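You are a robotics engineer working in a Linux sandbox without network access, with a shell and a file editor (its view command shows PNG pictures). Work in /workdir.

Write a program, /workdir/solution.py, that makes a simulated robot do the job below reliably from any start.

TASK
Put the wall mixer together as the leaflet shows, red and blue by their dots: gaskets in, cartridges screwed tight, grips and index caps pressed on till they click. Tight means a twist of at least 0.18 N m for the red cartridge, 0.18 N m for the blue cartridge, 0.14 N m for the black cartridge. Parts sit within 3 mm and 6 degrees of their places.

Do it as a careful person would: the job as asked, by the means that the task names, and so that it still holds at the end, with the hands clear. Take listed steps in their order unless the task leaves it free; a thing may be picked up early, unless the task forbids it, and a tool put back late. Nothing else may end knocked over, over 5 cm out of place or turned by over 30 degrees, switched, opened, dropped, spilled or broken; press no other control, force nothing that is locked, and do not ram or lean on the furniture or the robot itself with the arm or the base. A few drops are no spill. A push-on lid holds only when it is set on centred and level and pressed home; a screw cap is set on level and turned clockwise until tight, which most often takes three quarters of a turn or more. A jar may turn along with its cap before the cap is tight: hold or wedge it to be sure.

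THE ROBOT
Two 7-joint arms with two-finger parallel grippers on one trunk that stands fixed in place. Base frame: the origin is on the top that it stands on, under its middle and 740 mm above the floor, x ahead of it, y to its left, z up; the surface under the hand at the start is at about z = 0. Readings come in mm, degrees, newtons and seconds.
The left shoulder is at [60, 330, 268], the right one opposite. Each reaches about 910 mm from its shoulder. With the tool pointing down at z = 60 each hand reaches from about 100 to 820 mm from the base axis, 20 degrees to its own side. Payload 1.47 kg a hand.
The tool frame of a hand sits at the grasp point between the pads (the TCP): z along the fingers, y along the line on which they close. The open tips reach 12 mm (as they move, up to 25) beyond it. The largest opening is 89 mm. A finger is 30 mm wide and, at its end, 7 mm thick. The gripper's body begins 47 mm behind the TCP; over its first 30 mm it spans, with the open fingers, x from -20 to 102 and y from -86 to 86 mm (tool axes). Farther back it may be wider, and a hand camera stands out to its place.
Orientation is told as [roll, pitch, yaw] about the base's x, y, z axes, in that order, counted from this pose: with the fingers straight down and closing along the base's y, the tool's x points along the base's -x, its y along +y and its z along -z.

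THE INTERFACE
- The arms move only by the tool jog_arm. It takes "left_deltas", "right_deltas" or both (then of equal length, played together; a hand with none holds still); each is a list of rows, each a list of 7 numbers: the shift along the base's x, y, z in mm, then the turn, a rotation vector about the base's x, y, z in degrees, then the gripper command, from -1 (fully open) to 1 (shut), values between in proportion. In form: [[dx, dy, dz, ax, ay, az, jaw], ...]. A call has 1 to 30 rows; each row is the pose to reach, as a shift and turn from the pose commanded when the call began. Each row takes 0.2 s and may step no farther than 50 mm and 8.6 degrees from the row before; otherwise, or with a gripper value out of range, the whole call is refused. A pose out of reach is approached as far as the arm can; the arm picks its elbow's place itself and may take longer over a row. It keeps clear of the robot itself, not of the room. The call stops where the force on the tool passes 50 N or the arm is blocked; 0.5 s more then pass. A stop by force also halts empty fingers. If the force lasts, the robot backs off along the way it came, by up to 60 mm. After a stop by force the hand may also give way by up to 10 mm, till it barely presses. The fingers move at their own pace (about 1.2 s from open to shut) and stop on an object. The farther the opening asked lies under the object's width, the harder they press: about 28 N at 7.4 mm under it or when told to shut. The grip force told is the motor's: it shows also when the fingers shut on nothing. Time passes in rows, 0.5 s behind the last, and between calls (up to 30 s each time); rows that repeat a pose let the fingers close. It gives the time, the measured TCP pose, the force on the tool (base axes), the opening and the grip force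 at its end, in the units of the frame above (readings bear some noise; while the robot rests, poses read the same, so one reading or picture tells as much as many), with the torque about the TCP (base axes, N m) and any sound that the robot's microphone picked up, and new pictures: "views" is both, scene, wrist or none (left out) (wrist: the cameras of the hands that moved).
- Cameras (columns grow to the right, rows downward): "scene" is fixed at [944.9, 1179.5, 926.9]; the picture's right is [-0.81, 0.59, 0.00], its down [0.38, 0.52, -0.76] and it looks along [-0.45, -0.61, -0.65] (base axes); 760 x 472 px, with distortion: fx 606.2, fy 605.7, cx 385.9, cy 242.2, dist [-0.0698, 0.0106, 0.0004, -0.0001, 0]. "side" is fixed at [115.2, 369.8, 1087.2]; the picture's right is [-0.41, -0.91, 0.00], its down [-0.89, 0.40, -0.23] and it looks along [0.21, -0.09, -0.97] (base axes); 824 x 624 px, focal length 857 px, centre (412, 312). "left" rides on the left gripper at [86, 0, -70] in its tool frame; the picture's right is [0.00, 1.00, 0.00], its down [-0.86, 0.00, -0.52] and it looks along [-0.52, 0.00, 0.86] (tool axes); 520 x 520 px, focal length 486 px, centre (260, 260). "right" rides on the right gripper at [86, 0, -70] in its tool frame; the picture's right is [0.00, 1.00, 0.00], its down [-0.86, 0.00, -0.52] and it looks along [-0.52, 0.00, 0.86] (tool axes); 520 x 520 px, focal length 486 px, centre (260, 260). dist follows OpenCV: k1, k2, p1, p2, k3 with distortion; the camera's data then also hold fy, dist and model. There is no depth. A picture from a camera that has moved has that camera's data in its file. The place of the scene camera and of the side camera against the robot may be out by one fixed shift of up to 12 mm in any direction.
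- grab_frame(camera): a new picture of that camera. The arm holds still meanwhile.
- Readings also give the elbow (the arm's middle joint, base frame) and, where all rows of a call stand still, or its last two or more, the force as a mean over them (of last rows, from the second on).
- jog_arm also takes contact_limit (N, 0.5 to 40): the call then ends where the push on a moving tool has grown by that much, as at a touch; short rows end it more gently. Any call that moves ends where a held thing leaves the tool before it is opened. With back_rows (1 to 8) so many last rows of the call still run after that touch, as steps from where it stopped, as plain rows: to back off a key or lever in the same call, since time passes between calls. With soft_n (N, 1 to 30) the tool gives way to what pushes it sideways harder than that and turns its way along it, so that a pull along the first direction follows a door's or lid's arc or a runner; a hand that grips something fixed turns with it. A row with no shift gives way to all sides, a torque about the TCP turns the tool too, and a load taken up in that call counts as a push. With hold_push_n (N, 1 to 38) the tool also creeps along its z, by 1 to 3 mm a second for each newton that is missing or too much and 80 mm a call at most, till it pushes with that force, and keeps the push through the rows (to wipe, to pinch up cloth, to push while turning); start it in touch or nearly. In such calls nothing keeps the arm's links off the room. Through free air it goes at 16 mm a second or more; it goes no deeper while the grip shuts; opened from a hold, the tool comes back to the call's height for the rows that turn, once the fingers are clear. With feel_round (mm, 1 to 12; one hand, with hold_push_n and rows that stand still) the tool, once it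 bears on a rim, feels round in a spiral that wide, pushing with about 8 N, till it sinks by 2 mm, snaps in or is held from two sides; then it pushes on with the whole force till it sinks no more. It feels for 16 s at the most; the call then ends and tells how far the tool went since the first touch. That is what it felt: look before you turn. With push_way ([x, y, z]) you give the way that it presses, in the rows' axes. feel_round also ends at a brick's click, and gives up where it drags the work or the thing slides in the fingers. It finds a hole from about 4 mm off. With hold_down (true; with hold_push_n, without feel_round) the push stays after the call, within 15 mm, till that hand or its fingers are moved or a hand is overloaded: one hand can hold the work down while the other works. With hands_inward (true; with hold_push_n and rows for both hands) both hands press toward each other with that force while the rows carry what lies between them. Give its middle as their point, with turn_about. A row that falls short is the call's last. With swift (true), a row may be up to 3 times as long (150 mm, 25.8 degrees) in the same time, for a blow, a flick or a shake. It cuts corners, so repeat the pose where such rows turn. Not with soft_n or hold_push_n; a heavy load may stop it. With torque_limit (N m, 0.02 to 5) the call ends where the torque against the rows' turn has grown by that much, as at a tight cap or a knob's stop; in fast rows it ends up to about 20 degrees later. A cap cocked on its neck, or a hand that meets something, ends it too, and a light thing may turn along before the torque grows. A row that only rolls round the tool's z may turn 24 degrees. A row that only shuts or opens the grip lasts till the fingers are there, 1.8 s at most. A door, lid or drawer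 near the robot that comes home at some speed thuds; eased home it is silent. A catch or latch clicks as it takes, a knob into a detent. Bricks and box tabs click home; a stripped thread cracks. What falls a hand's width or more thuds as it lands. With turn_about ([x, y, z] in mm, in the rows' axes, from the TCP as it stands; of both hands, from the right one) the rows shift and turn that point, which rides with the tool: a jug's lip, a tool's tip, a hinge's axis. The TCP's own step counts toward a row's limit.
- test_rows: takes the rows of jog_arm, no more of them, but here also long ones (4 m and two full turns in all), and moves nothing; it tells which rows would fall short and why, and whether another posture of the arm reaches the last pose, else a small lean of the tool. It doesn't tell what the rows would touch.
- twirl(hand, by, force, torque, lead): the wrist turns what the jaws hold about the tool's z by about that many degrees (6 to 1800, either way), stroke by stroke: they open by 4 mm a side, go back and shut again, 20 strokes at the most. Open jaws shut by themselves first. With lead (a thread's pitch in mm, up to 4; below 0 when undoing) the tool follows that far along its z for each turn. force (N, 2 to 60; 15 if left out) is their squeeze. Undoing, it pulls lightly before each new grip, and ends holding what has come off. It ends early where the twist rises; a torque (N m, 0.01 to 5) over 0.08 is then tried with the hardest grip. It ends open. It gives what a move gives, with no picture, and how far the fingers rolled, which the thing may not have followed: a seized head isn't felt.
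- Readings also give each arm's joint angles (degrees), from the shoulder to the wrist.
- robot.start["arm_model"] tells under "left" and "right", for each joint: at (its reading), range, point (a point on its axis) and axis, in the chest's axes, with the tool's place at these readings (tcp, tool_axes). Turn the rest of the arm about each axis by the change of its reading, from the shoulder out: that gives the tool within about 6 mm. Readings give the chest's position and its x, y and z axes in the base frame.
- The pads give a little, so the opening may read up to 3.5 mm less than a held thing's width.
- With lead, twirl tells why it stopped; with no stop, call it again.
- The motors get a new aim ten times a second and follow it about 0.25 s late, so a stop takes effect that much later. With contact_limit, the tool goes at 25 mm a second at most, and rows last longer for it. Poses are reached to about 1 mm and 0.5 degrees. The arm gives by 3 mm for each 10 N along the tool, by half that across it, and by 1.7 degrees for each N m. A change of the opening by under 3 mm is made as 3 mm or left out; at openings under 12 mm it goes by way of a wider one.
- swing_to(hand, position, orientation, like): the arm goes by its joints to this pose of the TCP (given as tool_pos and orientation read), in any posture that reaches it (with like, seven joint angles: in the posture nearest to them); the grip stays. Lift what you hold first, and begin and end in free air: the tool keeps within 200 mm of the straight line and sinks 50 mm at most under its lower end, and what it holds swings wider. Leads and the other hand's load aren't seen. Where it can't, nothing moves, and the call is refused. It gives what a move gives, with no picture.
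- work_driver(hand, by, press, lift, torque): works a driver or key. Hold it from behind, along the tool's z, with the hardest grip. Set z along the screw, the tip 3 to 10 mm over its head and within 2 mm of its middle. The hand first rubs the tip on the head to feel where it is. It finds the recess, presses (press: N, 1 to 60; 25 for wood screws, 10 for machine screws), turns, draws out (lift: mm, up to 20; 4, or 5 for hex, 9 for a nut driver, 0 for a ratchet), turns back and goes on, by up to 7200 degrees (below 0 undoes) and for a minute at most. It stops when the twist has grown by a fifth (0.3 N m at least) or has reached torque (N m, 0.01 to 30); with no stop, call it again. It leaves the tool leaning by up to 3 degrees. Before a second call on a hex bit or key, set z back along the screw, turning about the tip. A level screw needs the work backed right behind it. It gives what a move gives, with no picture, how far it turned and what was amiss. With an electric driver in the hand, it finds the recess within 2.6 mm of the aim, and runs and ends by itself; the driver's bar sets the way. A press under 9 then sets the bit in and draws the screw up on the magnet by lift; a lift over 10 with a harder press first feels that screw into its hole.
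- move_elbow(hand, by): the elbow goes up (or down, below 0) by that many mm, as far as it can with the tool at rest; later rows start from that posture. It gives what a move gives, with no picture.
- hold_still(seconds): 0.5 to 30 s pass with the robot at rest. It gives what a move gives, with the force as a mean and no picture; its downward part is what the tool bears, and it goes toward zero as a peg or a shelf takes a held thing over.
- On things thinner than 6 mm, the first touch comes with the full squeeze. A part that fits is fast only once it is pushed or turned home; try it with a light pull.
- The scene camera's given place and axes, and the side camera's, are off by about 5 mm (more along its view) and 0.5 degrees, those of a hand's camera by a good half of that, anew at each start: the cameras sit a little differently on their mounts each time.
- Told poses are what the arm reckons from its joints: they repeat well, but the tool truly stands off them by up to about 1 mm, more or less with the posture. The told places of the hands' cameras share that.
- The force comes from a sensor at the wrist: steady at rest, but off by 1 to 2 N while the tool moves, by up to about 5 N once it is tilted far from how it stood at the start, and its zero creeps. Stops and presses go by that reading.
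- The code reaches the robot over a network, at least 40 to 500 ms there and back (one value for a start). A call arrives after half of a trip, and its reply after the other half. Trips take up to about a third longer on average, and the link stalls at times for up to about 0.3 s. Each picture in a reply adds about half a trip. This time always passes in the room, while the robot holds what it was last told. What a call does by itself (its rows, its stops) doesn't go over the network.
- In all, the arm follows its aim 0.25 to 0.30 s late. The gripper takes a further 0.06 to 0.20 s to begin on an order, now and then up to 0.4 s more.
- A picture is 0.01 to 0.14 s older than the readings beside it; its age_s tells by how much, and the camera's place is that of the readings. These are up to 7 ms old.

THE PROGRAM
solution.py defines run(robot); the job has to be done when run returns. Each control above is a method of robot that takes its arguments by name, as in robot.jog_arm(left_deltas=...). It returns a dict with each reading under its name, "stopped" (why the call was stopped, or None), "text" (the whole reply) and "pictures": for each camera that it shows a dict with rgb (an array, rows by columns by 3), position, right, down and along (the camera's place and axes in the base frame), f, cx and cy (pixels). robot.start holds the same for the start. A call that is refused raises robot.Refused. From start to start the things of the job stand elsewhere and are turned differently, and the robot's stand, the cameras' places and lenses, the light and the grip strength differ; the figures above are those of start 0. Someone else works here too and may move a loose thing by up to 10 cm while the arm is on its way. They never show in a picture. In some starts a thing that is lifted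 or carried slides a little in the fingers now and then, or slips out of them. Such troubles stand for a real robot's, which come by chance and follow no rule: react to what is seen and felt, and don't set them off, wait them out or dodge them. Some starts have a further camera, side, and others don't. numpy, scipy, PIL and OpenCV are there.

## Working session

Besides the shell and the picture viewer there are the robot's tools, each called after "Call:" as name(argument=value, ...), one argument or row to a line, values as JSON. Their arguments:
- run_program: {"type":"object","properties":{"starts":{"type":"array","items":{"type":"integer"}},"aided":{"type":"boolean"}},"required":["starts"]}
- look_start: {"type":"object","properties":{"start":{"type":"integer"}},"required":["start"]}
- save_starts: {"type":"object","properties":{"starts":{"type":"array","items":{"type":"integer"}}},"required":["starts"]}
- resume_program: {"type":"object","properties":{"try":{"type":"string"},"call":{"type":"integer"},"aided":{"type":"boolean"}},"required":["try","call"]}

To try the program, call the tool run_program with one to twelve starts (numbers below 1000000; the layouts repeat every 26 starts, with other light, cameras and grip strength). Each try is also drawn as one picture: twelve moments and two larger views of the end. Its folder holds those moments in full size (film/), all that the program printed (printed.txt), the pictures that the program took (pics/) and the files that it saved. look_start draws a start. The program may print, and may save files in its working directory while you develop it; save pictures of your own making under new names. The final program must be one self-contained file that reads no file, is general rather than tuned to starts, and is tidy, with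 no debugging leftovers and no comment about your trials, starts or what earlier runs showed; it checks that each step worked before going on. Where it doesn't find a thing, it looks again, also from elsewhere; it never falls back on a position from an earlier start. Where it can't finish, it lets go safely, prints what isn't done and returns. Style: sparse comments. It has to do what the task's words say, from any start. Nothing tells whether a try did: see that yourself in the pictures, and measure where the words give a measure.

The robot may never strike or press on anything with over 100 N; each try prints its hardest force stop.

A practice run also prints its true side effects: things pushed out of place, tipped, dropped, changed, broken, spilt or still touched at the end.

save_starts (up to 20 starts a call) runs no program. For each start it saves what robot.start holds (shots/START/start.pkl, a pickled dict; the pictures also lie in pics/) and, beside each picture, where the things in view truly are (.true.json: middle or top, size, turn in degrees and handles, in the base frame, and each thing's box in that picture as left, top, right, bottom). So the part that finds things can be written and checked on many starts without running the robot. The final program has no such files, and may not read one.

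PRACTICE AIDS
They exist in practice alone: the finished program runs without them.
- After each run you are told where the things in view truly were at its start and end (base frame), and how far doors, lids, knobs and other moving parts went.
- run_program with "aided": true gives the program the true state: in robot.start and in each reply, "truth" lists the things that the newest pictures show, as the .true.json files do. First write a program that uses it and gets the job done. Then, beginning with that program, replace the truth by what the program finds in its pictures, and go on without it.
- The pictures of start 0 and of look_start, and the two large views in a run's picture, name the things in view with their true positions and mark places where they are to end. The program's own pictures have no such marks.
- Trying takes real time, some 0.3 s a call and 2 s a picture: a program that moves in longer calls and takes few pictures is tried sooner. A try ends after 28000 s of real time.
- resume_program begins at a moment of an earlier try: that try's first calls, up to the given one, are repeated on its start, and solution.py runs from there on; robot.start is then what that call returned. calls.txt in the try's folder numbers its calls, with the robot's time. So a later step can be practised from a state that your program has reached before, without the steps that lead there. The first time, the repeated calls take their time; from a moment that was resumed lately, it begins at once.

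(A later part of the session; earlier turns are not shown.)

```bash
cd /workdir && ls && wc -l src/*.py && cat build && cat src/a_head.py src/b_arm.py src/c_space.py
```

```text
__pycache__
build
dev
pics
py
runs
shots
solution.py
src
start0
tmp
   77 src/a_head.py
  101 src/b_arm.py
   48 src/c_space.py
  243 src/d_motion.py
  159 src/e_picture.py
   90 src/f_mixer.py
  233 src/f_parts.py
   56 src/f_things.py
   39 src/g_look.py
  184 src/h_table.py
  191 src/i_handle.py
  112 src/j_job.py
 1533 total
#!/bin/bash
cd /workdir; cat src/*.py "$@" > solution.py; python3 -m py_compile solution.py && wc -l solution.py
"""Assembles the wall mixer: gaskets, cartridges, sleeves, grips and index caps."""
import collections
import copy
import itertools

import cv2
import numpy as np
from scipy.ndimage import maximum_filter
from scipy.optimize import least_squares
from scipy.spatial.transform import Rotation

X, Y, Z = np.eye(3)
DOWN = np.diag([-1.0, 1.0, -1.0])
HANDS = ("left", "right")
OPEN = 89.0


class Failed(Exception):
    """A step did not work out, but may be tried again."""


class Lost(Exception):
    """The job cannot go on."""


# Geometry

def norm(v):
    return np.linalg.norm(v, axis=-1)


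def unit(v):
    return v / np.maximum(norm(v), 1e-9)[..., None]


def turn(axis, degrees):
    return Rotation.from_rotvec(np.multiply.outer(degrees, axis), degrees=True).as_matrix()


def rotvec(R):
    return Rotation.from_matrix(R).as_rotvec(degrees=True)


def heading(v):
    return np.degrees(np.arctan2(v[..., 1], v[..., 0]))


def wrap(degrees, period=360.0):
    return (degrees + period / 2) % period - period / 2


def at_height(p, z):
    return np.array([p[0], p[1], z], float)


def pointing(yaw, tilt=0.0):
    """Tool axes with the camera looking towards yaw; a positive tilt lifts the camera."""
    return turn(Z, yaw) @ turn(Y, tilt) @ DOWN


def frame_along(axis):
    side = unit(np.cross(axis, X if abs(axis[0]) < 0.8 else Y))
    return np.stack([np.cross(side, axis), side, axis], 1)


def grid(*axes):
    return np.stack(np.meshgrid(*axes, indexing="ij"), -1).reshape(-1, len(axes)).astype(float)


def ring(count):
    return turn(Z, np.arange(count) * 360 / count) @ X


def tip(width):
    """How far the fingertips reach beyond the TCP at this opening."""
    return np.sqrt(55.0 ** 2 - (width / 2 - 9.0) ** 2) - 30.04


# Arms and free space

def beads(a, b, radius, n):
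    return np.c_[np.linspace(a, b, n), np.broadcast_to(radius, n)]


# Balls (x, y, z, radius) round each link of the upright right arm, measured from its shoulder.
LINK_BALLS = [
    np.vstack([beads([0, 0, -225], [0, 0, -60], 49, 5)]),
    np.vstack([beads([0, 0, 0], [0, 40, 0], 51, 2)]),
    np.vstack([beads([0, 72, 0], [0, 72, 120], 49, 4), beads([0, 0, 135], [0, 0, 190], 48, 2), [[0, 36, 130, 47]]]),
    np.vstack([beads([10, 0, 235], [52, 0, 293], 47, 3), [[52, -40, 293, 47]]]),
    np.vstack([beads([52, -66, 293], [-22, -60, 380], 46, 4), beads([-25, 0, 390], [-25, 0, 450], 45, 2)]),
    np.vstack([beads([-25, 0, 490], [-25, -25, 520], 40, 2), beads([-25, -52, 550], [-25, -52, 635], 36, 3)]),
    np.vstack([beads([-25, 0, 635], [-105, 0, 615], 44, 3), beads([-101, 0, 660], [-101, 0, 700], 41, 2),
               [[-62, 0, 670, 40]]]),
]
BODY_BALLS = np.vstack([
    beads([0, -10, -130], [0, 10, -130], 38, 2), beads([0, -22, -92], [0, 22, -92], 31, 3),
    beads([0, -29, -64], [0, 29, -64], 25, 3), beads([-39, 0, -106], [-39, 0, -94], 21, 2),
    beads([45, 0, -113], [65, 0, -101], 10, 2), beads([0, 48, -162], [0, -48, -162], 13, 2),
    [[87, 0, -85, 21], [0, 0, -160, 39]]])


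def finger_balls(width):
    y, z = width / 2, tip(width)
    finger = np.vstack([
        beads([-11.5, y + 3.5, z - 3.5], [11.5, y + 3.5, z - 3.5], 3.6, 4),
        beads([-10, y + 5, z - 15], [10, y + 5, z - 15], [5, 8, 5], 3),
        beads([-10, y + 5, z - 28], [10, y + 5, z - 28], [5, 8, 5], 3),
        [[0, y + 9, z - 44, 14], [0, y + 23, z - 57, 11], [0, 1.34 * y + 34, 1.65 * z - 89, 11]]])
    return np.vstack([finger, finger * [1, -1, 1, 1]])


def hand_balls(width):
    """Balls round the gripper, in the tool frame."""
    return np.vstack([BODY_BALLS, finger_balls(width)])


class Arm:
    """Kinematics of one arm, worked out for many postures at a time."""

    def __init__(self, model, chest, chest_axes):
        self.points = np.array(model["point"]) @ chest_axes + chest
        self.axes = unit(np.array(model["axis"]) @ chest_axes)
        self.low, self.high = np.array(model["range"]).T
        self.shoulder = self.points[0].copy()
        self.tcp = np.array(model["tcp"]) @ chest_axes + chest
        self.tool_axes = (np.array(model["tool_axes"]) @ chest_axes).T
        for i, angle in enumerate(model["at"]):
            R, p = turn(self.axes[i], -angle), self.points[i]
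            self.points[i + 1:] = (self.points[i + 1:] - p) @ R.T + p
            self.axes[i + 1:] = self.axes[i + 1:] @ R.T
            self.tcp, self.tool_axes = R @ (self.tcp - p) + p, R @ self.tool_axes
        self.sense = np.sign(self.axes[0, 2])

    def links(self, Q):
        R, t = np.tile(np.eye(3), (len(Q), 1, 1)), np.zeros((len(Q), 3))
        frames = [(R, t)]
        for q, axis, point in zip(np.radians(Q).T[..., None, None], self.axes, self.points):
            K = np.cross(np.eye(3), axis)
            turned = R @ (np.eye(3) + np.sin(q) * K + (1 - np.cos(q)) * (K @ K))
            R, t = turned, t + (R - turned) @ point
            frames.append((R, t))
        return frames

    def tool(self, frames):
        R, t = frames[-1]
        return R @ self.tcp + t, R @ self.tool_axes

    def solve(self, P, R, Q, rounds=25):
        """Postures near Q that put the tool at P, R, and which of them get there."""
        Q = np.array(Q, float)
        for _ in range(rounds):
            frames = self.links(Q)
            p, r = self.tool(frames)
            miss = np.c_[(P - p) / 300, np.radians(rotvec(R @ r.transpose(0, 2, 1)))]
            if norm(miss).max() < 1e-3:
                break
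            axes = np.stack([f[0] @ a for f, a in zip(frames, self.axes)], 1)
            points = np.stack([f[0] @ c + f[1] for f, c in zip(frames, self.points)], 1)
            J = np.concatenate([np.cross(axes, p[:, None] - points) / 300, axes], 2)
            eased = J * np.clip(np.minimum(Q - self.low, self.high - Q) / 25 - 0.22, 0.02, 1)[..., None]
            step = eased @ np.linalg.solve(J.transpose(0, 2, 1) @ eased + 1e-3 * np.eye(6), miss[..., None])
            step = np.degrees(step[..., 0])
            step /= np.maximum(1, np.abs(step).max(1, keepdims=True) / 20)
            Q = np.clip(Q + step, self.low + 6, self.high - 6)
        return Q, norm(miss) < 4e-3

    def balls(self, Q, hand):
        """Centres, radii and link numbers of the balls round the arm; the hand counts as link 7."""
        frames = self.links(Q)
        p, r = self.tool(frames)
        centres = [(b[:, :3] * [1, self.sense, 1] + self.shoulder) @ R.transpose(0, 2, 1) + t[:, None]
                   for b, (R, t) in zip(LINK_BALLS, frames)]
        centres.append(hand[:, :3] @ r.transpose(0, 2, 1) + p[:, None])
        groups = LINK_BALLS + [hand]
        return (np.concatenate(centres, 1), np.concatenate([b[:, 3] for b in groups]),
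                np.repeat(np.arange(8), [len(b) for b in groups]))


def box(centre, R, size, margin):
    return np.asarray(centre, float), R, np.asarray(size) / 2, 0.0, margin


def cylinder(foot, axis, radius, height, margin):
    return foot + axis * height / 2, frame_along(axis), Z * height / 2, radius, margin


def distance_to(solid, points):
    centre, R, half, radius, margin = solid
    q = np.abs((points - centre) @ R) - half
    side = np.hypot(np.maximum(q[..., 0], 0), np.maximum(q[..., 1], 0)) - radius
    inside = np.minimum(np.maximum(side, q[..., 2]), 0)
    return np.hypot(np.maximum(side, 0), np.maximum(q[..., 2], 0)) + inside - margin


class Space:
    """What the arms keep clear of: solids by name, a floor and a fence along the table's edges."""

    def __init__(self, arms):
        self.solids = {"pole": [box([-55, 0, 60], np.eye(3), [215, 96, 120], 8),
                                cylinder(np.array([-15.0, 0, 90]), unit(Z - X / 4), 40, 900, 15)],
                       "feet": [cylinder(at_height(arm.shoulder, 0), Z, 64, 11, 2) for arm in arms]}
        self.floor = 0.0
        self.fence = np.zeros((0, 3)), np.zeros(0)

    def but(self, skip):
        return [solid for thing, solids in self.solids.items() if thing not in skip for solid in solids]

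    def distance(self, points, skip=()):
        """Distance to the nearest solid."""
        flat = points.reshape(-1, 3)
        low, high = flat.min(0), flat.max(0)
        nearest = np.full(len(flat), 200.0)
        for solid in self.but(skip):
            extent = norm(solid[2]) + solid[3] + 80
            if norm(np.clip(solid[0], low, high) - solid[0]) < extent:
                near = np.flatnonzero(flat[:, 2] < solid[0][2] + extent)
                nearest[near] = np.minimum(nearest[near], distance_to(solid, flat[near]))
        return nearest.reshape(points.shape[:-1])

    def gaps(self, centres, radii, skip=()):
        """Free room round each ball."""
        normals, offsets = self.fence
        fence = (offsets - centres @ normals.T).min(-1, initial=200.0)
        return np.minimum(np.minimum(self.distance(centres, skip), fence), centres[..., 2] - self.floor) - radii
```

```bash
cd /workdir && cat src/d_motion.py src/e_picture.py
```

```text
# Motion

Stance = collections.namedtuple("Stance", "hand q p R index cost")
# Starting postures for the search: elbow up, with the wrist plain, sideways or folded over.
SEEDS = np.array([[0, 15, 0, 120, 0, 45, 0], [90, -40, -70, 160, -80, 35, 20], [-90, -40, 70, 160, 80, 35, -20],
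                  [-70, -20, 55, 150, -155, -40, 165], [70, -20, -55, 150, 155, -40, -165]], float)


def opposite(hand):
    return HANDS[hand == HANDS[0]]


def padded(shape, by):
    return shape + [0, 0, 0, by]


def ball_gap(a, a_radii, b, b_radii):
    squares = (a * a).sum(-1)[:, :, None] + (b * b).sum(-1)[:, None] - 2 * a @ b.transpose(0, 2, 1)
    return (np.sqrt(np.maximum(squares, 0)) - a_radii[:, None] - b_radii).min((1, 2))


def strain(arm, Q):
    """How awkward each posture is."""
    limits = np.maximum(25 - np.minimum(Q - arm.low, arm.high - Q), 0).sum(1)
    return (0.4 * limits + 0.1 * np.abs(Q[:, 2]) + 0.05 * np.abs(Q[:, 4]) + 0.5 * np.maximum(12 - np.abs(Q[:, 5]), 0)
            + 0.5 * np.maximum(50 - Q[:, 3], 0))


class Rig:
    """The robot with its newest readings and commanded poses; plans and makes moves."""

    def __init__(self, robot):
        self.robot, self.now = robot, dict(robot.start)
        chest = np.array(self.now["chest position"]), np.array(self.now["chest axes"])
        self.arms = {hand: Arm(self.now["arm_model"][hand], *chest) for hand in HANDS}
        self.space = Space(self.arms.values())
        self.aim = {hand: self.pose(hand) for hand in HANDS}
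        self.opening = {hand: self.width(hand) for hand in HANDS}
        self.load = {hand: np.zeros((0, 4)) for hand in HANDS}
        self.rest = {}

    def pose(self, hand):
        R = Rotation.from_euler("xyz", self.now[hand + "_orientation"], degrees=True).as_matrix()
        return np.array(self.now[hand + "_tool_pos"], float), R @ DOWN

    def joints(self, hand):
        return np.array(self.now[hand + "_joint angles"], float)

    def width(self, hand):
        return self.now[hand + "_grip_width"]

    def squeeze(self, hand):
        return self.now[hand + "_gripper_force"]

    def shape(self, hand):
        return np.vstack([hand_balls(self.width(hand)), self.load[hand]])

    def call(self, control, **arguments):
        reply = getattr(self.robot, control)(**arguments)
        self.now.update(reply)
        return reply

    def clearance(self, hand, Q, shape, skip=(), parked=True):
        """Least free room round the arm in each posture; the other arm counts as parked if it can be."""
        centres, radii, link = self.arms[hand].balls(Q, shape)
        moving, outer = link >= 3, np.r_[np.zeros(np.sum(link < 7), bool), shape[:, 2] > -120]
        gaps = self.space.gaps(centres[:, moving], (radii + 12 * (link < 6))[moving], skip).min(1)
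        for near, far, slack in ((link >= 6, link <= 3, 28), (link == 7, link == 4, 12), (link == 5, link <= 2, 8),
                                 (outer, link == 5, 8)):
            gaps = np.minimum(gaps, ball_gap(centres[:, near], radii[near], centres[:, far], radii[far]) - slack)
        other = opposite(hand)
        q = self.rest[other].q if parked and other in self.rest else self.joints(other)
        theirs, sizes, _ = self.arms[other].balls(q[None], self.shape(other))
        return np.minimum(gaps, ball_gap(centres[:, moving], radii[moving], theirs, sizes) - 20)

    def postures(self, hand, P, R, cost, shape, skip=(), ends=(), count=60):
        """Free postures for the best of the tool poses P, R, cheapest first.

        Each of ends holds further places, one for each pose, that a straight move has to reach.
        """
        arm, stages = self.arms[hand], [P, *ends]
        centres = np.concatenate([shape[:, :3] @ R.transpose(0, 2, 1) + p[:, None] for p in stages], 1)
        radii = np.tile(shape[:, 3], len(stages))
        room = (self.space.distance(centres, skip) - radii).min(1)
        free = (room > 0) & (self.space.gaps(centres, radii, self.space.solids).min(1) > 0)
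        reach = np.max([norm(p - 247 * R[:, :, 2] - arm.shoulder) for p in stages], 0)
        cost = cost + 3 * np.maximum(6 - room, 0)
        order = [i for i in np.argsort(cost) if free[i] and reach[i] < 725 and cost[i] < np.inf]
        for first in range(0, len(order), count):
            index = np.repeat(order[first:first + count], len(SEEDS))
            Q, good = self.seeds(arm, P[index], R[index]), True
            price = cost[index]
            for k, p in reversed(list(enumerate(stages))):
                before = Q
                Q, reached = arm.solve(p[index], R[index], Q, 40 if k == len(ends) else 12)
                good = good & reached & ((k == len(ends)) | (np.abs(Q - before).max(1) < 50))
                index, Q, price, good = index[good], Q[good], price[good], good[good]
                if not len(Q):
                    break
                gaps = self.clearance(hand, Q, shape, skip)
                good = (gaps > 0) & (Q[:, 3] > 32) & (Q[:, 3] < 173)
                price = price + (strain(arm, Q) + 0.5 * np.maximum(15 - gaps, 0)) / len(stages)
            price = price + 0.04 * np.abs(Q - self.joints(hand)).max(1)
            found = [Stance(hand, Q[j], P[index[j]], R[index[j]], index[j], price[j]) for j in np.argsort(price) if good[j]]
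            yield from found

    @staticmethod
    def seeds(arm, P, R):
        Q = np.tile(SEEDS, (len(P) // len(SEEDS), 1))
        bearing = heading(P - 247 * R[:, :, 2] - arm.shoulder)
        Q[:, 0] += bearing
        Q[:, 6] = wrap(Q[:, 6] + bearing - heading(R[:, :, 1]) - 90)
        Q[:, 0::2] *= arm.sense
        return np.clip(Q, arm.low + 6, arm.high - 6)

    def passable(self, hand, a, b, skip):
        arm = self.arms[hand]
        Q = np.linspace(a, b, int(np.abs(b - a).max() / 2.5) + 3)
        p, _ = arm.tool(arm.links(Q))
        gaps = self.clearance(hand, Q, self.shape(hand), skip, parked=False)
        need = np.minimum(0.12 * np.minimum(norm(p - p[0]), norm(p - p[-1])), 15)
        return bool((gaps >= need + np.linspace(min(gaps[0], 0), 0, len(Q)) - 1).all())

    def above(self, hand, q):
        """Postures that lead from q into the open."""
        arm = self.arms[hand]
        (p,), (R,) = arm.tool(arm.links(q[None]))
        out = at_height(p - arm.shoulder, 0)
        inward = unit(out) * (np.clip(norm(out), 300, 520) - norm(out))
        P = np.array([p + 90 * Z + inward / 3, at_height(p + inward, max(p[2], 370))])
        Q, good = arm.solve(P, R, np.tile(q, (2, 1)))
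        return list(Q[good])

    def route(self, hand, goal, skip):
        """Postures to pass through on a free way to the goal."""
        start, arm = self.joints(hand), self.arms[hand]
        middle = (start + goal) / 2
        tucked = [np.r_[j1, j2, 0, j4, middle[4], j6, middle[6]] for j1 in (middle[0], start[0], goal[0])
                  for j2, j4, j6 in ((-20, 105, 90), (-10, 75, 60), (10, 80, 90))]
        nodes = [start, goal] + self.above(hand, start) + self.above(hand, goal)
        nodes += list(np.clip(tucked, arm.low + 6, arm.high - 6))
        free = {}
        for hops in range(4):
            ways = [(0, *via, 1) for via in itertools.permutations(range(2, len(nodes)), hops)]
            for way in sorted(ways, key=lambda w: norm(np.diff([nodes[i] for i in w], axis=0)).sum()):
                for a, b in zip(way, way[1:]):
                    if (a, b) not in free:
                        free[a, b] = free[b, a] = self.passable(hand, nodes[a], nodes[b], skip) and (
                            b == 1 or self.clearance(hand, nodes[b][None], self.shape(hand), skip, False)[0] > 5)
                    if not free[a, b]:
                        break
                else:
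                    return [nodes[i] for i in way[1:]]
        return None

    def travel(self, stance, skip=()):
        way = self.route(stance.hand, stance.q, skip)
        return way is not None and all(self.swing(stance.hand, q, (stance.p, stance.R) if q is way[-1] else None) for q in way)

    def go_first(self, stances, skip=()):
        """Takes a hand to the first stance that it can get to, once the other arm has made room."""
        for stance in itertools.islice(stances, 6):
            self.park(opposite(stance.hand))
            if self.travel(stance, skip):
                return stance
        return None

    def park(self, hand):
        rest = self.rest.get(hand)
        if rest and np.abs(self.joints(hand) - rest.q).max() > 3 and self.travel(rest):
            self.rest[hand] = rest._replace(q=self.joints(hand))

    def choose_rest(self, hand, busy):
        """Picks a folded stance for this arm that keeps it far from the busy points."""
        arm, options = self.arms[hand], grid(np.arange(-120, 121, 20), [200, 300], [460, 560])
        P = turn(Z, options[:, 0]) @ X * options[:, 1:2] + at_height(arm.shoulder, 0) + options[:, 2:] * Z
        stances = self.postures(hand, P, pointing(options[:, 0] + 180), np.zeros(len(P)), padded(hand_balls(OPEN), 30))

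        def nuisance(stance):
            (centres,), _, link = arm.balls(stance.q[None], BODY_BALLS)
            return stance.cost - 0.2 * norm(centres[link >= 3, None] - busy).min()

        self.rest.pop(hand, None)
        for stance in sorted(stances, key=nuisance)[:8]:
            if self.route(hand, stance.q, ()):
                self.rest[hand] = stance
                break

    def fence_in(self, points, mixer=None):
        """Keeps the arms over the table, since walls may stand round it; the side before the spout is open."""
        yaws = np.arange(0, 90, 0.5) if mixer is None else mixer.yaw + np.arange(-15, 15, 0.5)
        R = min(turn(Z, yaws), key=lambda r: np.prod(np.ptp(points @ r, axis=0)[:2]))
        normals = np.array([Y, X, -X, -Y])[:4 if mixer is None else 3] @ R.T
        shoulders = np.array([arm.shoulder for arm in self.arms.values()])
        self.space.fence = normals, np.maximum((points @ normals.T).max(0) - 25, (shoulders @ normals.T).max(0) + 200)

    def swing(self, hand, q, pose=None, splits=5):
        """Goes to this posture, in legs short enough for the joints to move evenly; tells whether it got there."""
        arm = self.arms[hand]
        Q = np.linspace(self.joints(hand), q, 21)
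        P, axes = arm.tool(arm.links(Q))
        p, R = pose or (P[-1], axes[-1])
        bow, sag = norm(P - np.linspace(P[0], p, len(P))).max(), min(P[0, 2], p[2]) - P[:, 2].min()
        if not splits or (bow < 170 and sag < 35):
            orientation = Rotation.from_matrix(R @ DOWN).as_euler("xyz", degrees=True).tolist()
            try:
                reply = self.call("swing_to", hand=hand, position=p.tolist(), orientation=orientation, like=q.tolist())
            except self.robot.Refused:
                if not splits or np.abs(q - Q[0]).max() < 12:
                    return False
            else:
                self.arrive(hand, reply, p, R)
                if reply["stopped"]:
                    raise Failed(reply["stopped"])
                return True
        return self.swing(hand, Q[10], None, splits - 1) and self.swing(hand, q, pose, splits - 1)

    def arrive(self, hand, reply, p, R):
        here = self.pose(hand)
        self.aim[hand] = here if reply["stopped"] or norm(here[0] - p) > 5 else (p, R)
        if "left the tool" in (reply["stopped"] or ""):
            raise Failed("the part slipped out of the fingers")

    def jog(self, hand, p=None, R=None, step=40.0, rows=1, **options):
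        """Moves the tool along a straight line."""
        p0, R0 = self.aim[hand]
        p, R = p0 if p is None else p, R0 if R is None else R
        change = np.r_[p - p0, rotvec(R @ R0.T)]
        rows = int(min(30, max(rows, np.ceil(norm(change[:3]) / step), np.ceil(norm(change[3:]) / 7))))
        jaw = float(np.clip(1 - 2 * self.opening[hand] / OPEN, -1, 1))
        deltas = [(change * (i + 1) / rows).tolist() + [jaw] for i in range(rows)]
        reply = self.call("jog_arm", **{hand + "_deltas": deltas}, **options)
        self.arrive(hand, reply, p, R)
        if "on the row's line" in (reply["stopped"] or ""):
            way = unit(p - p0)
            self.aim[hand] = p0 + way * ((self.pose(hand)[0] - p0) @ way), R
        return reply

    def jaws(self, hand, opening):
        self.opening[hand] = opening
        return self.jog(hand)



# Pictures

PLAIN, RED, BLUE, BRASS, FIBRE, BRIGHT, BLACK, DARK, HOLLOW, WOOD, TINT = range(11)


def ramp(values, low, high):
    return np.clip((values - low) / (high - low), 0, 1)


def classify(tone):
    """How well each pixel fits each kind of surface."""
    u, v, light = tone.transpose(2, 0, 1)
    red = ramp(u - 0.3 * v, 0.36, 0.56)
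    blue = ramp(v, -0.34, -0.52)
    brass = ramp(v - 0.8 * u, 0.22, 0.4)
    fibre = ramp(u - 0.5 * v, 0.13, 0.22) * ramp(u, 0.7, 0.5)
    grey = ramp(u, -0.07, -0.14) * (1 - blue)
    plain = 1 - np.max([red, blue, brass, fibre, grey], 0)
    wood = ramp(v - 1.3 * u, 0.03, 0.1) * ramp(light, -0.1, 0.15) * plain
    tint = np.maximum(ramp(u - 0.3 * v, 0.12, 0.3), ramp(v, -0.26, -0.42))
    dark = ramp(light, -0.1, -0.5)
    return np.dstack([plain, red, blue, brass, fibre, grey * ramp(light, -0.3, 0.1), grey * ramp(light, 0.4, 0),
                      dark, np.maximum(grey, dark), wood, tint])


def edge_field(image, faint):
    """The direction of the edges as doubled angles; faint edges count less."""
    dx, dy = [cv2.Sobel(np.float32(image), -1, *order, scale=1 / 8) for order in ((1, 0), (0, 1))]
    field = np.dstack([(dx * dx - dy * dy).sum(2), (2 * dx * dy).sum(2)])
    return field / (norm(field)[..., None] + faint ** 2)


class Picture:
    """A picture with its camera's geometry; colours are told as log ratios to the table's colour."""

    def __init__(self, data, mount=np.zeros(6)):
        self.told = (np.array(data["position"], float),
                     Rotation.from_matrix(np.array([data["right"], data["down"], data["along"]]).T).as_matrix())
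        self.focal = np.array([data["f"], data.get("fy", data["f"])])
        self.middle = np.array([data["cx"], data["cy"]]) - 0.5
        self.k1, self.k2 = data.get("dist", (0, 0))[:2]
        self.remount(mount)
        self.rgb = cv2.GaussianBlur(np.asarray(data["rgb"], np.float32), (0, 0), 0.8)
        self.shown, self.robot, self.cluttered = np.ones(self.rgb.shape[:2], np.uint8), [], False
        r, g, b = np.log(self.rgb + 4).transpose(2, 0, 1)
        tone = np.dstack([r - g, g - b, (r + g + b) / 3])
        sample, brown = tone[::4, ::4].reshape(-1, 3), np.array([0.28, 0.34, 4.3])
        for span in (0.15, 0.1, 0.08, 0.06, 0.06):
            near = (np.abs(sample - brown) < [span, 1.3 * span, 0.6]).all(1)
            if near.sum() > 200:
                brown = np.median(sample[near], 0)
        self.brown, self.tone = brown, tone - brown.astype(np.float32)
        self.classes = classify(self.tone)

    def remount(self, mount):
        p, R = self.told
        self.p, self.R = p + R @ mount[:3], R @ Rotation.from_rotvec(mount[3:], degrees=True).as_matrix()
        return self

    def stretch(self, n):
        r2 = np.minimum((n * n).sum(-1, keepdims=True), 2)
        return 1 + self.k1 * r2 + self.k2 * r2 * r2

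    def project(self, points):
        q = (points - self.p) @ self.R
        n = q[..., :2] / np.maximum(q[..., 2:], 1)
        return n * self.stretch(n) * self.focal + self.middle

    def rays(self, pixels):
        n = bent = (pixels - self.middle) / self.focal
        for _ in range(4):
            n = bent / self.stretch(n)
        return unit(np.concatenate([n, np.ones(n.shape[:-1] + (1,))], -1) @ self.R.T)

    def on_level(self, pixels, z):
        rays = self.rays(pixels)
        return self.p + rays * (z - self.p[2]) / np.minimum(rays[..., 2:], -1e-3)

    def scale(self, point):
        """Pixels to the millimetre at this point."""
        return self.focal[0] / np.maximum((point - self.p) @ self.R[:, 2], 1)

    def read(self, image, points, outside=0.0):
        """The image's values where these points show."""
        u, v = np.moveaxis(np.rint(self.project(points)).astype(int), -1, 0)
        rows, columns = self.shown.shape
        i, j = np.clip(v, 0, rows - 1), np.clip(u, 0, columns - 1)
        shows = (i == v) & (j == u) & (self.shown[i, j] > 0)
        return np.where(shows[..., None] if image.ndim == 3 else shows, image[i, j], outside)

    def edges(self, points, tangents, reach, sides=None):
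        """Seeks edges across an outline, between the surfaces at its two sides; gives pixels, normals and merits."""
        pixels = self.project(points)
        normals = unit(self.project(points + 0.2 * tangents) - pixels) @ [[0, 1], [-1, 0]]
        steps, each = np.arange(-int(2 * reach) - 4, int(2 * reach) + 5) / 2, np.arange(len(points))
        line = np.float32(pixels[:, None] + steps[:, None] * normals[:, None])
        rgb = cv2.remap(self.rgb, line, None, cv2.INTER_LINEAR, borderMode=cv2.BORDER_REPLICATE)
        slope = norm(rgb[:, 5:-1] - rgb[:, 1:-5])
        before, here, after = slope[:, :-2], slope[:, 1:-1], slope[:, 2:]
        merit = np.sqrt(here / (norm(rgb[:, 4:-4]) + 25)) * (here >= before) * (here >= after)
        shown = cv2.remap(self.shown, line, None, cv2.INTER_NEAREST)
        merit *= shown[:, 8:] * shown[:, :-8] * self.read(self.shown, points)[:, None]
        if sides is not None:
            u, v = np.clip(np.rint(line).astype(int), 0, np.array(self.shown.shape[::-1]) - 1).transpose(2, 0, 1)
            leaning = self.classes[v, u, sides[1][:, None]] - self.classes[v, u, sides[0][:, None]]
            merit *= np.clip(leaning[:, 8:] - leaning[:, :-8], 0.05, 1)
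        best = each, np.argmax(merit * (1 - 0.4 * (steps[4:-4] / reach) ** 2), 1)
        shifts = steps[4:-4] + 0.25 * np.clip((before - after) / np.minimum(before - 2 * here + after, -1e-6), -1, 1)
        return pixels + shifts[best][:, None] * normals, normals, merit[best]

    def without(self, solids=(), cluttered=False):
        """This picture with the robot and the solids blanked out; cluttered if more than the table lies behind the parts."""
        picture = copy.copy(self)
        picture.shown, picture.cluttered = np.ones_like(self.shown), cluttered
        for corners in self.robot + [(grid(*np.outer(half + 1, [-1, 1]))[:, None] + radius * ring(12)).reshape(-1, 3) @ R.T + centre
                                     for centre, R, half, radius, _ in solids]:
            cloud = np.linspace(corners[:, None], corners[::len(corners) // 9 + 1], 12).reshape(-1, 3)
            cloud = cloud[(cloud - self.p) @ self.R[:, 2] > 10]
            if len(cloud):
                cv2.fillConvexPoly(picture.shown, cv2.convexHull(np.int32(self.project(cloud))), 0)
        return picture

    def table(self):
        u, v, light = cv2.GaussianBlur(self.tone, (0, 0), 1.2).transpose(2, 0, 1)
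        return (np.abs(u) < 0.09) & (np.abs(v - 1.3 * u) < 0.09) & (np.abs(light + 0.15) < 0.6) & (self.shown > 0)

    def table_points(self):
        """Points on the rim of the table's surface as far as it shows."""
        mask = cv2.morphologyEx(np.uint8(cv2.blur(np.float32(self.table()), (7, 7)) > 0.7), cv2.MORPH_OPEN, np.ones((9, 9)))
        rims = [c[:, 0] for c in cv2.findContours(mask, cv2.RETR_EXTERNAL, cv2.CHAIN_APPROX_SIMPLE)[0]
                if cv2.contourArea(c) > 1500]
        patches = [self.on_level(rim, 0) for rim in rims]
        return np.vstack([np.zeros((0, 3))] + [p for p in patches if norm(p - [300, 0, 0]).min() < 700])

    def spots(self, surface, diameter, z, least=0.15):
        """Places at height z where a patch of this surface, or else of anything but table, stands out."""
        size = max(3, int(diameter * self.scale(self.on_level(self.middle, z)))) // 2 * 2 + 1
        share = np.float32(self.classes[..., surface] if surface else ~self.table()) * self.shown
        contrast = cv2.blur(share, (size, size)) - cv2.blur(share, (2 * size + 1, 2 * size + 1))
        contrast = cv2.GaussianBlur(contrast, (0, 0), size / 6)
        rows, columns = np.nonzero((contrast == maximum_filter(contrast, size)) & (contrast > least))
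        return self.on_level(np.c_[columns, rows][np.argsort(-contrast[rows, columns])[:10]], z)


def picture_of(rig, camera, data, mount=np.zeros(6)):
    """Makes a Picture that knows where the robot stood."""
    picture = Picture(data, mount)
    sphere = unit(grid([-1, 0, 1], [-1, 0, 1], [-1, 0, 1]))
    for hand in HANDS:
        width, (p, R) = rig.width(hand), rig.pose(hand)
        (centres,), radii, link = rig.arms[hand].balls(rig.joints(hand)[None], hand_balls(width))
        apart = (link < 6) | (hand != camera)
        picture.robot += [centre + (radius + 9) * sphere for centre, radius in zip(centres[apart], radii[apart])]
        for side in (-1, 1) if hand == camera else ():
            for finger in (grid([-16, 16], [-0.7, 8], [-50, 1]), grid([-10, 10], [0, 16], [-50, -9])):
                picture.robot.append((finger + [0, width / 2, tip(width)]) * [1, side, 1] @ R.T + p)
    return picture
```

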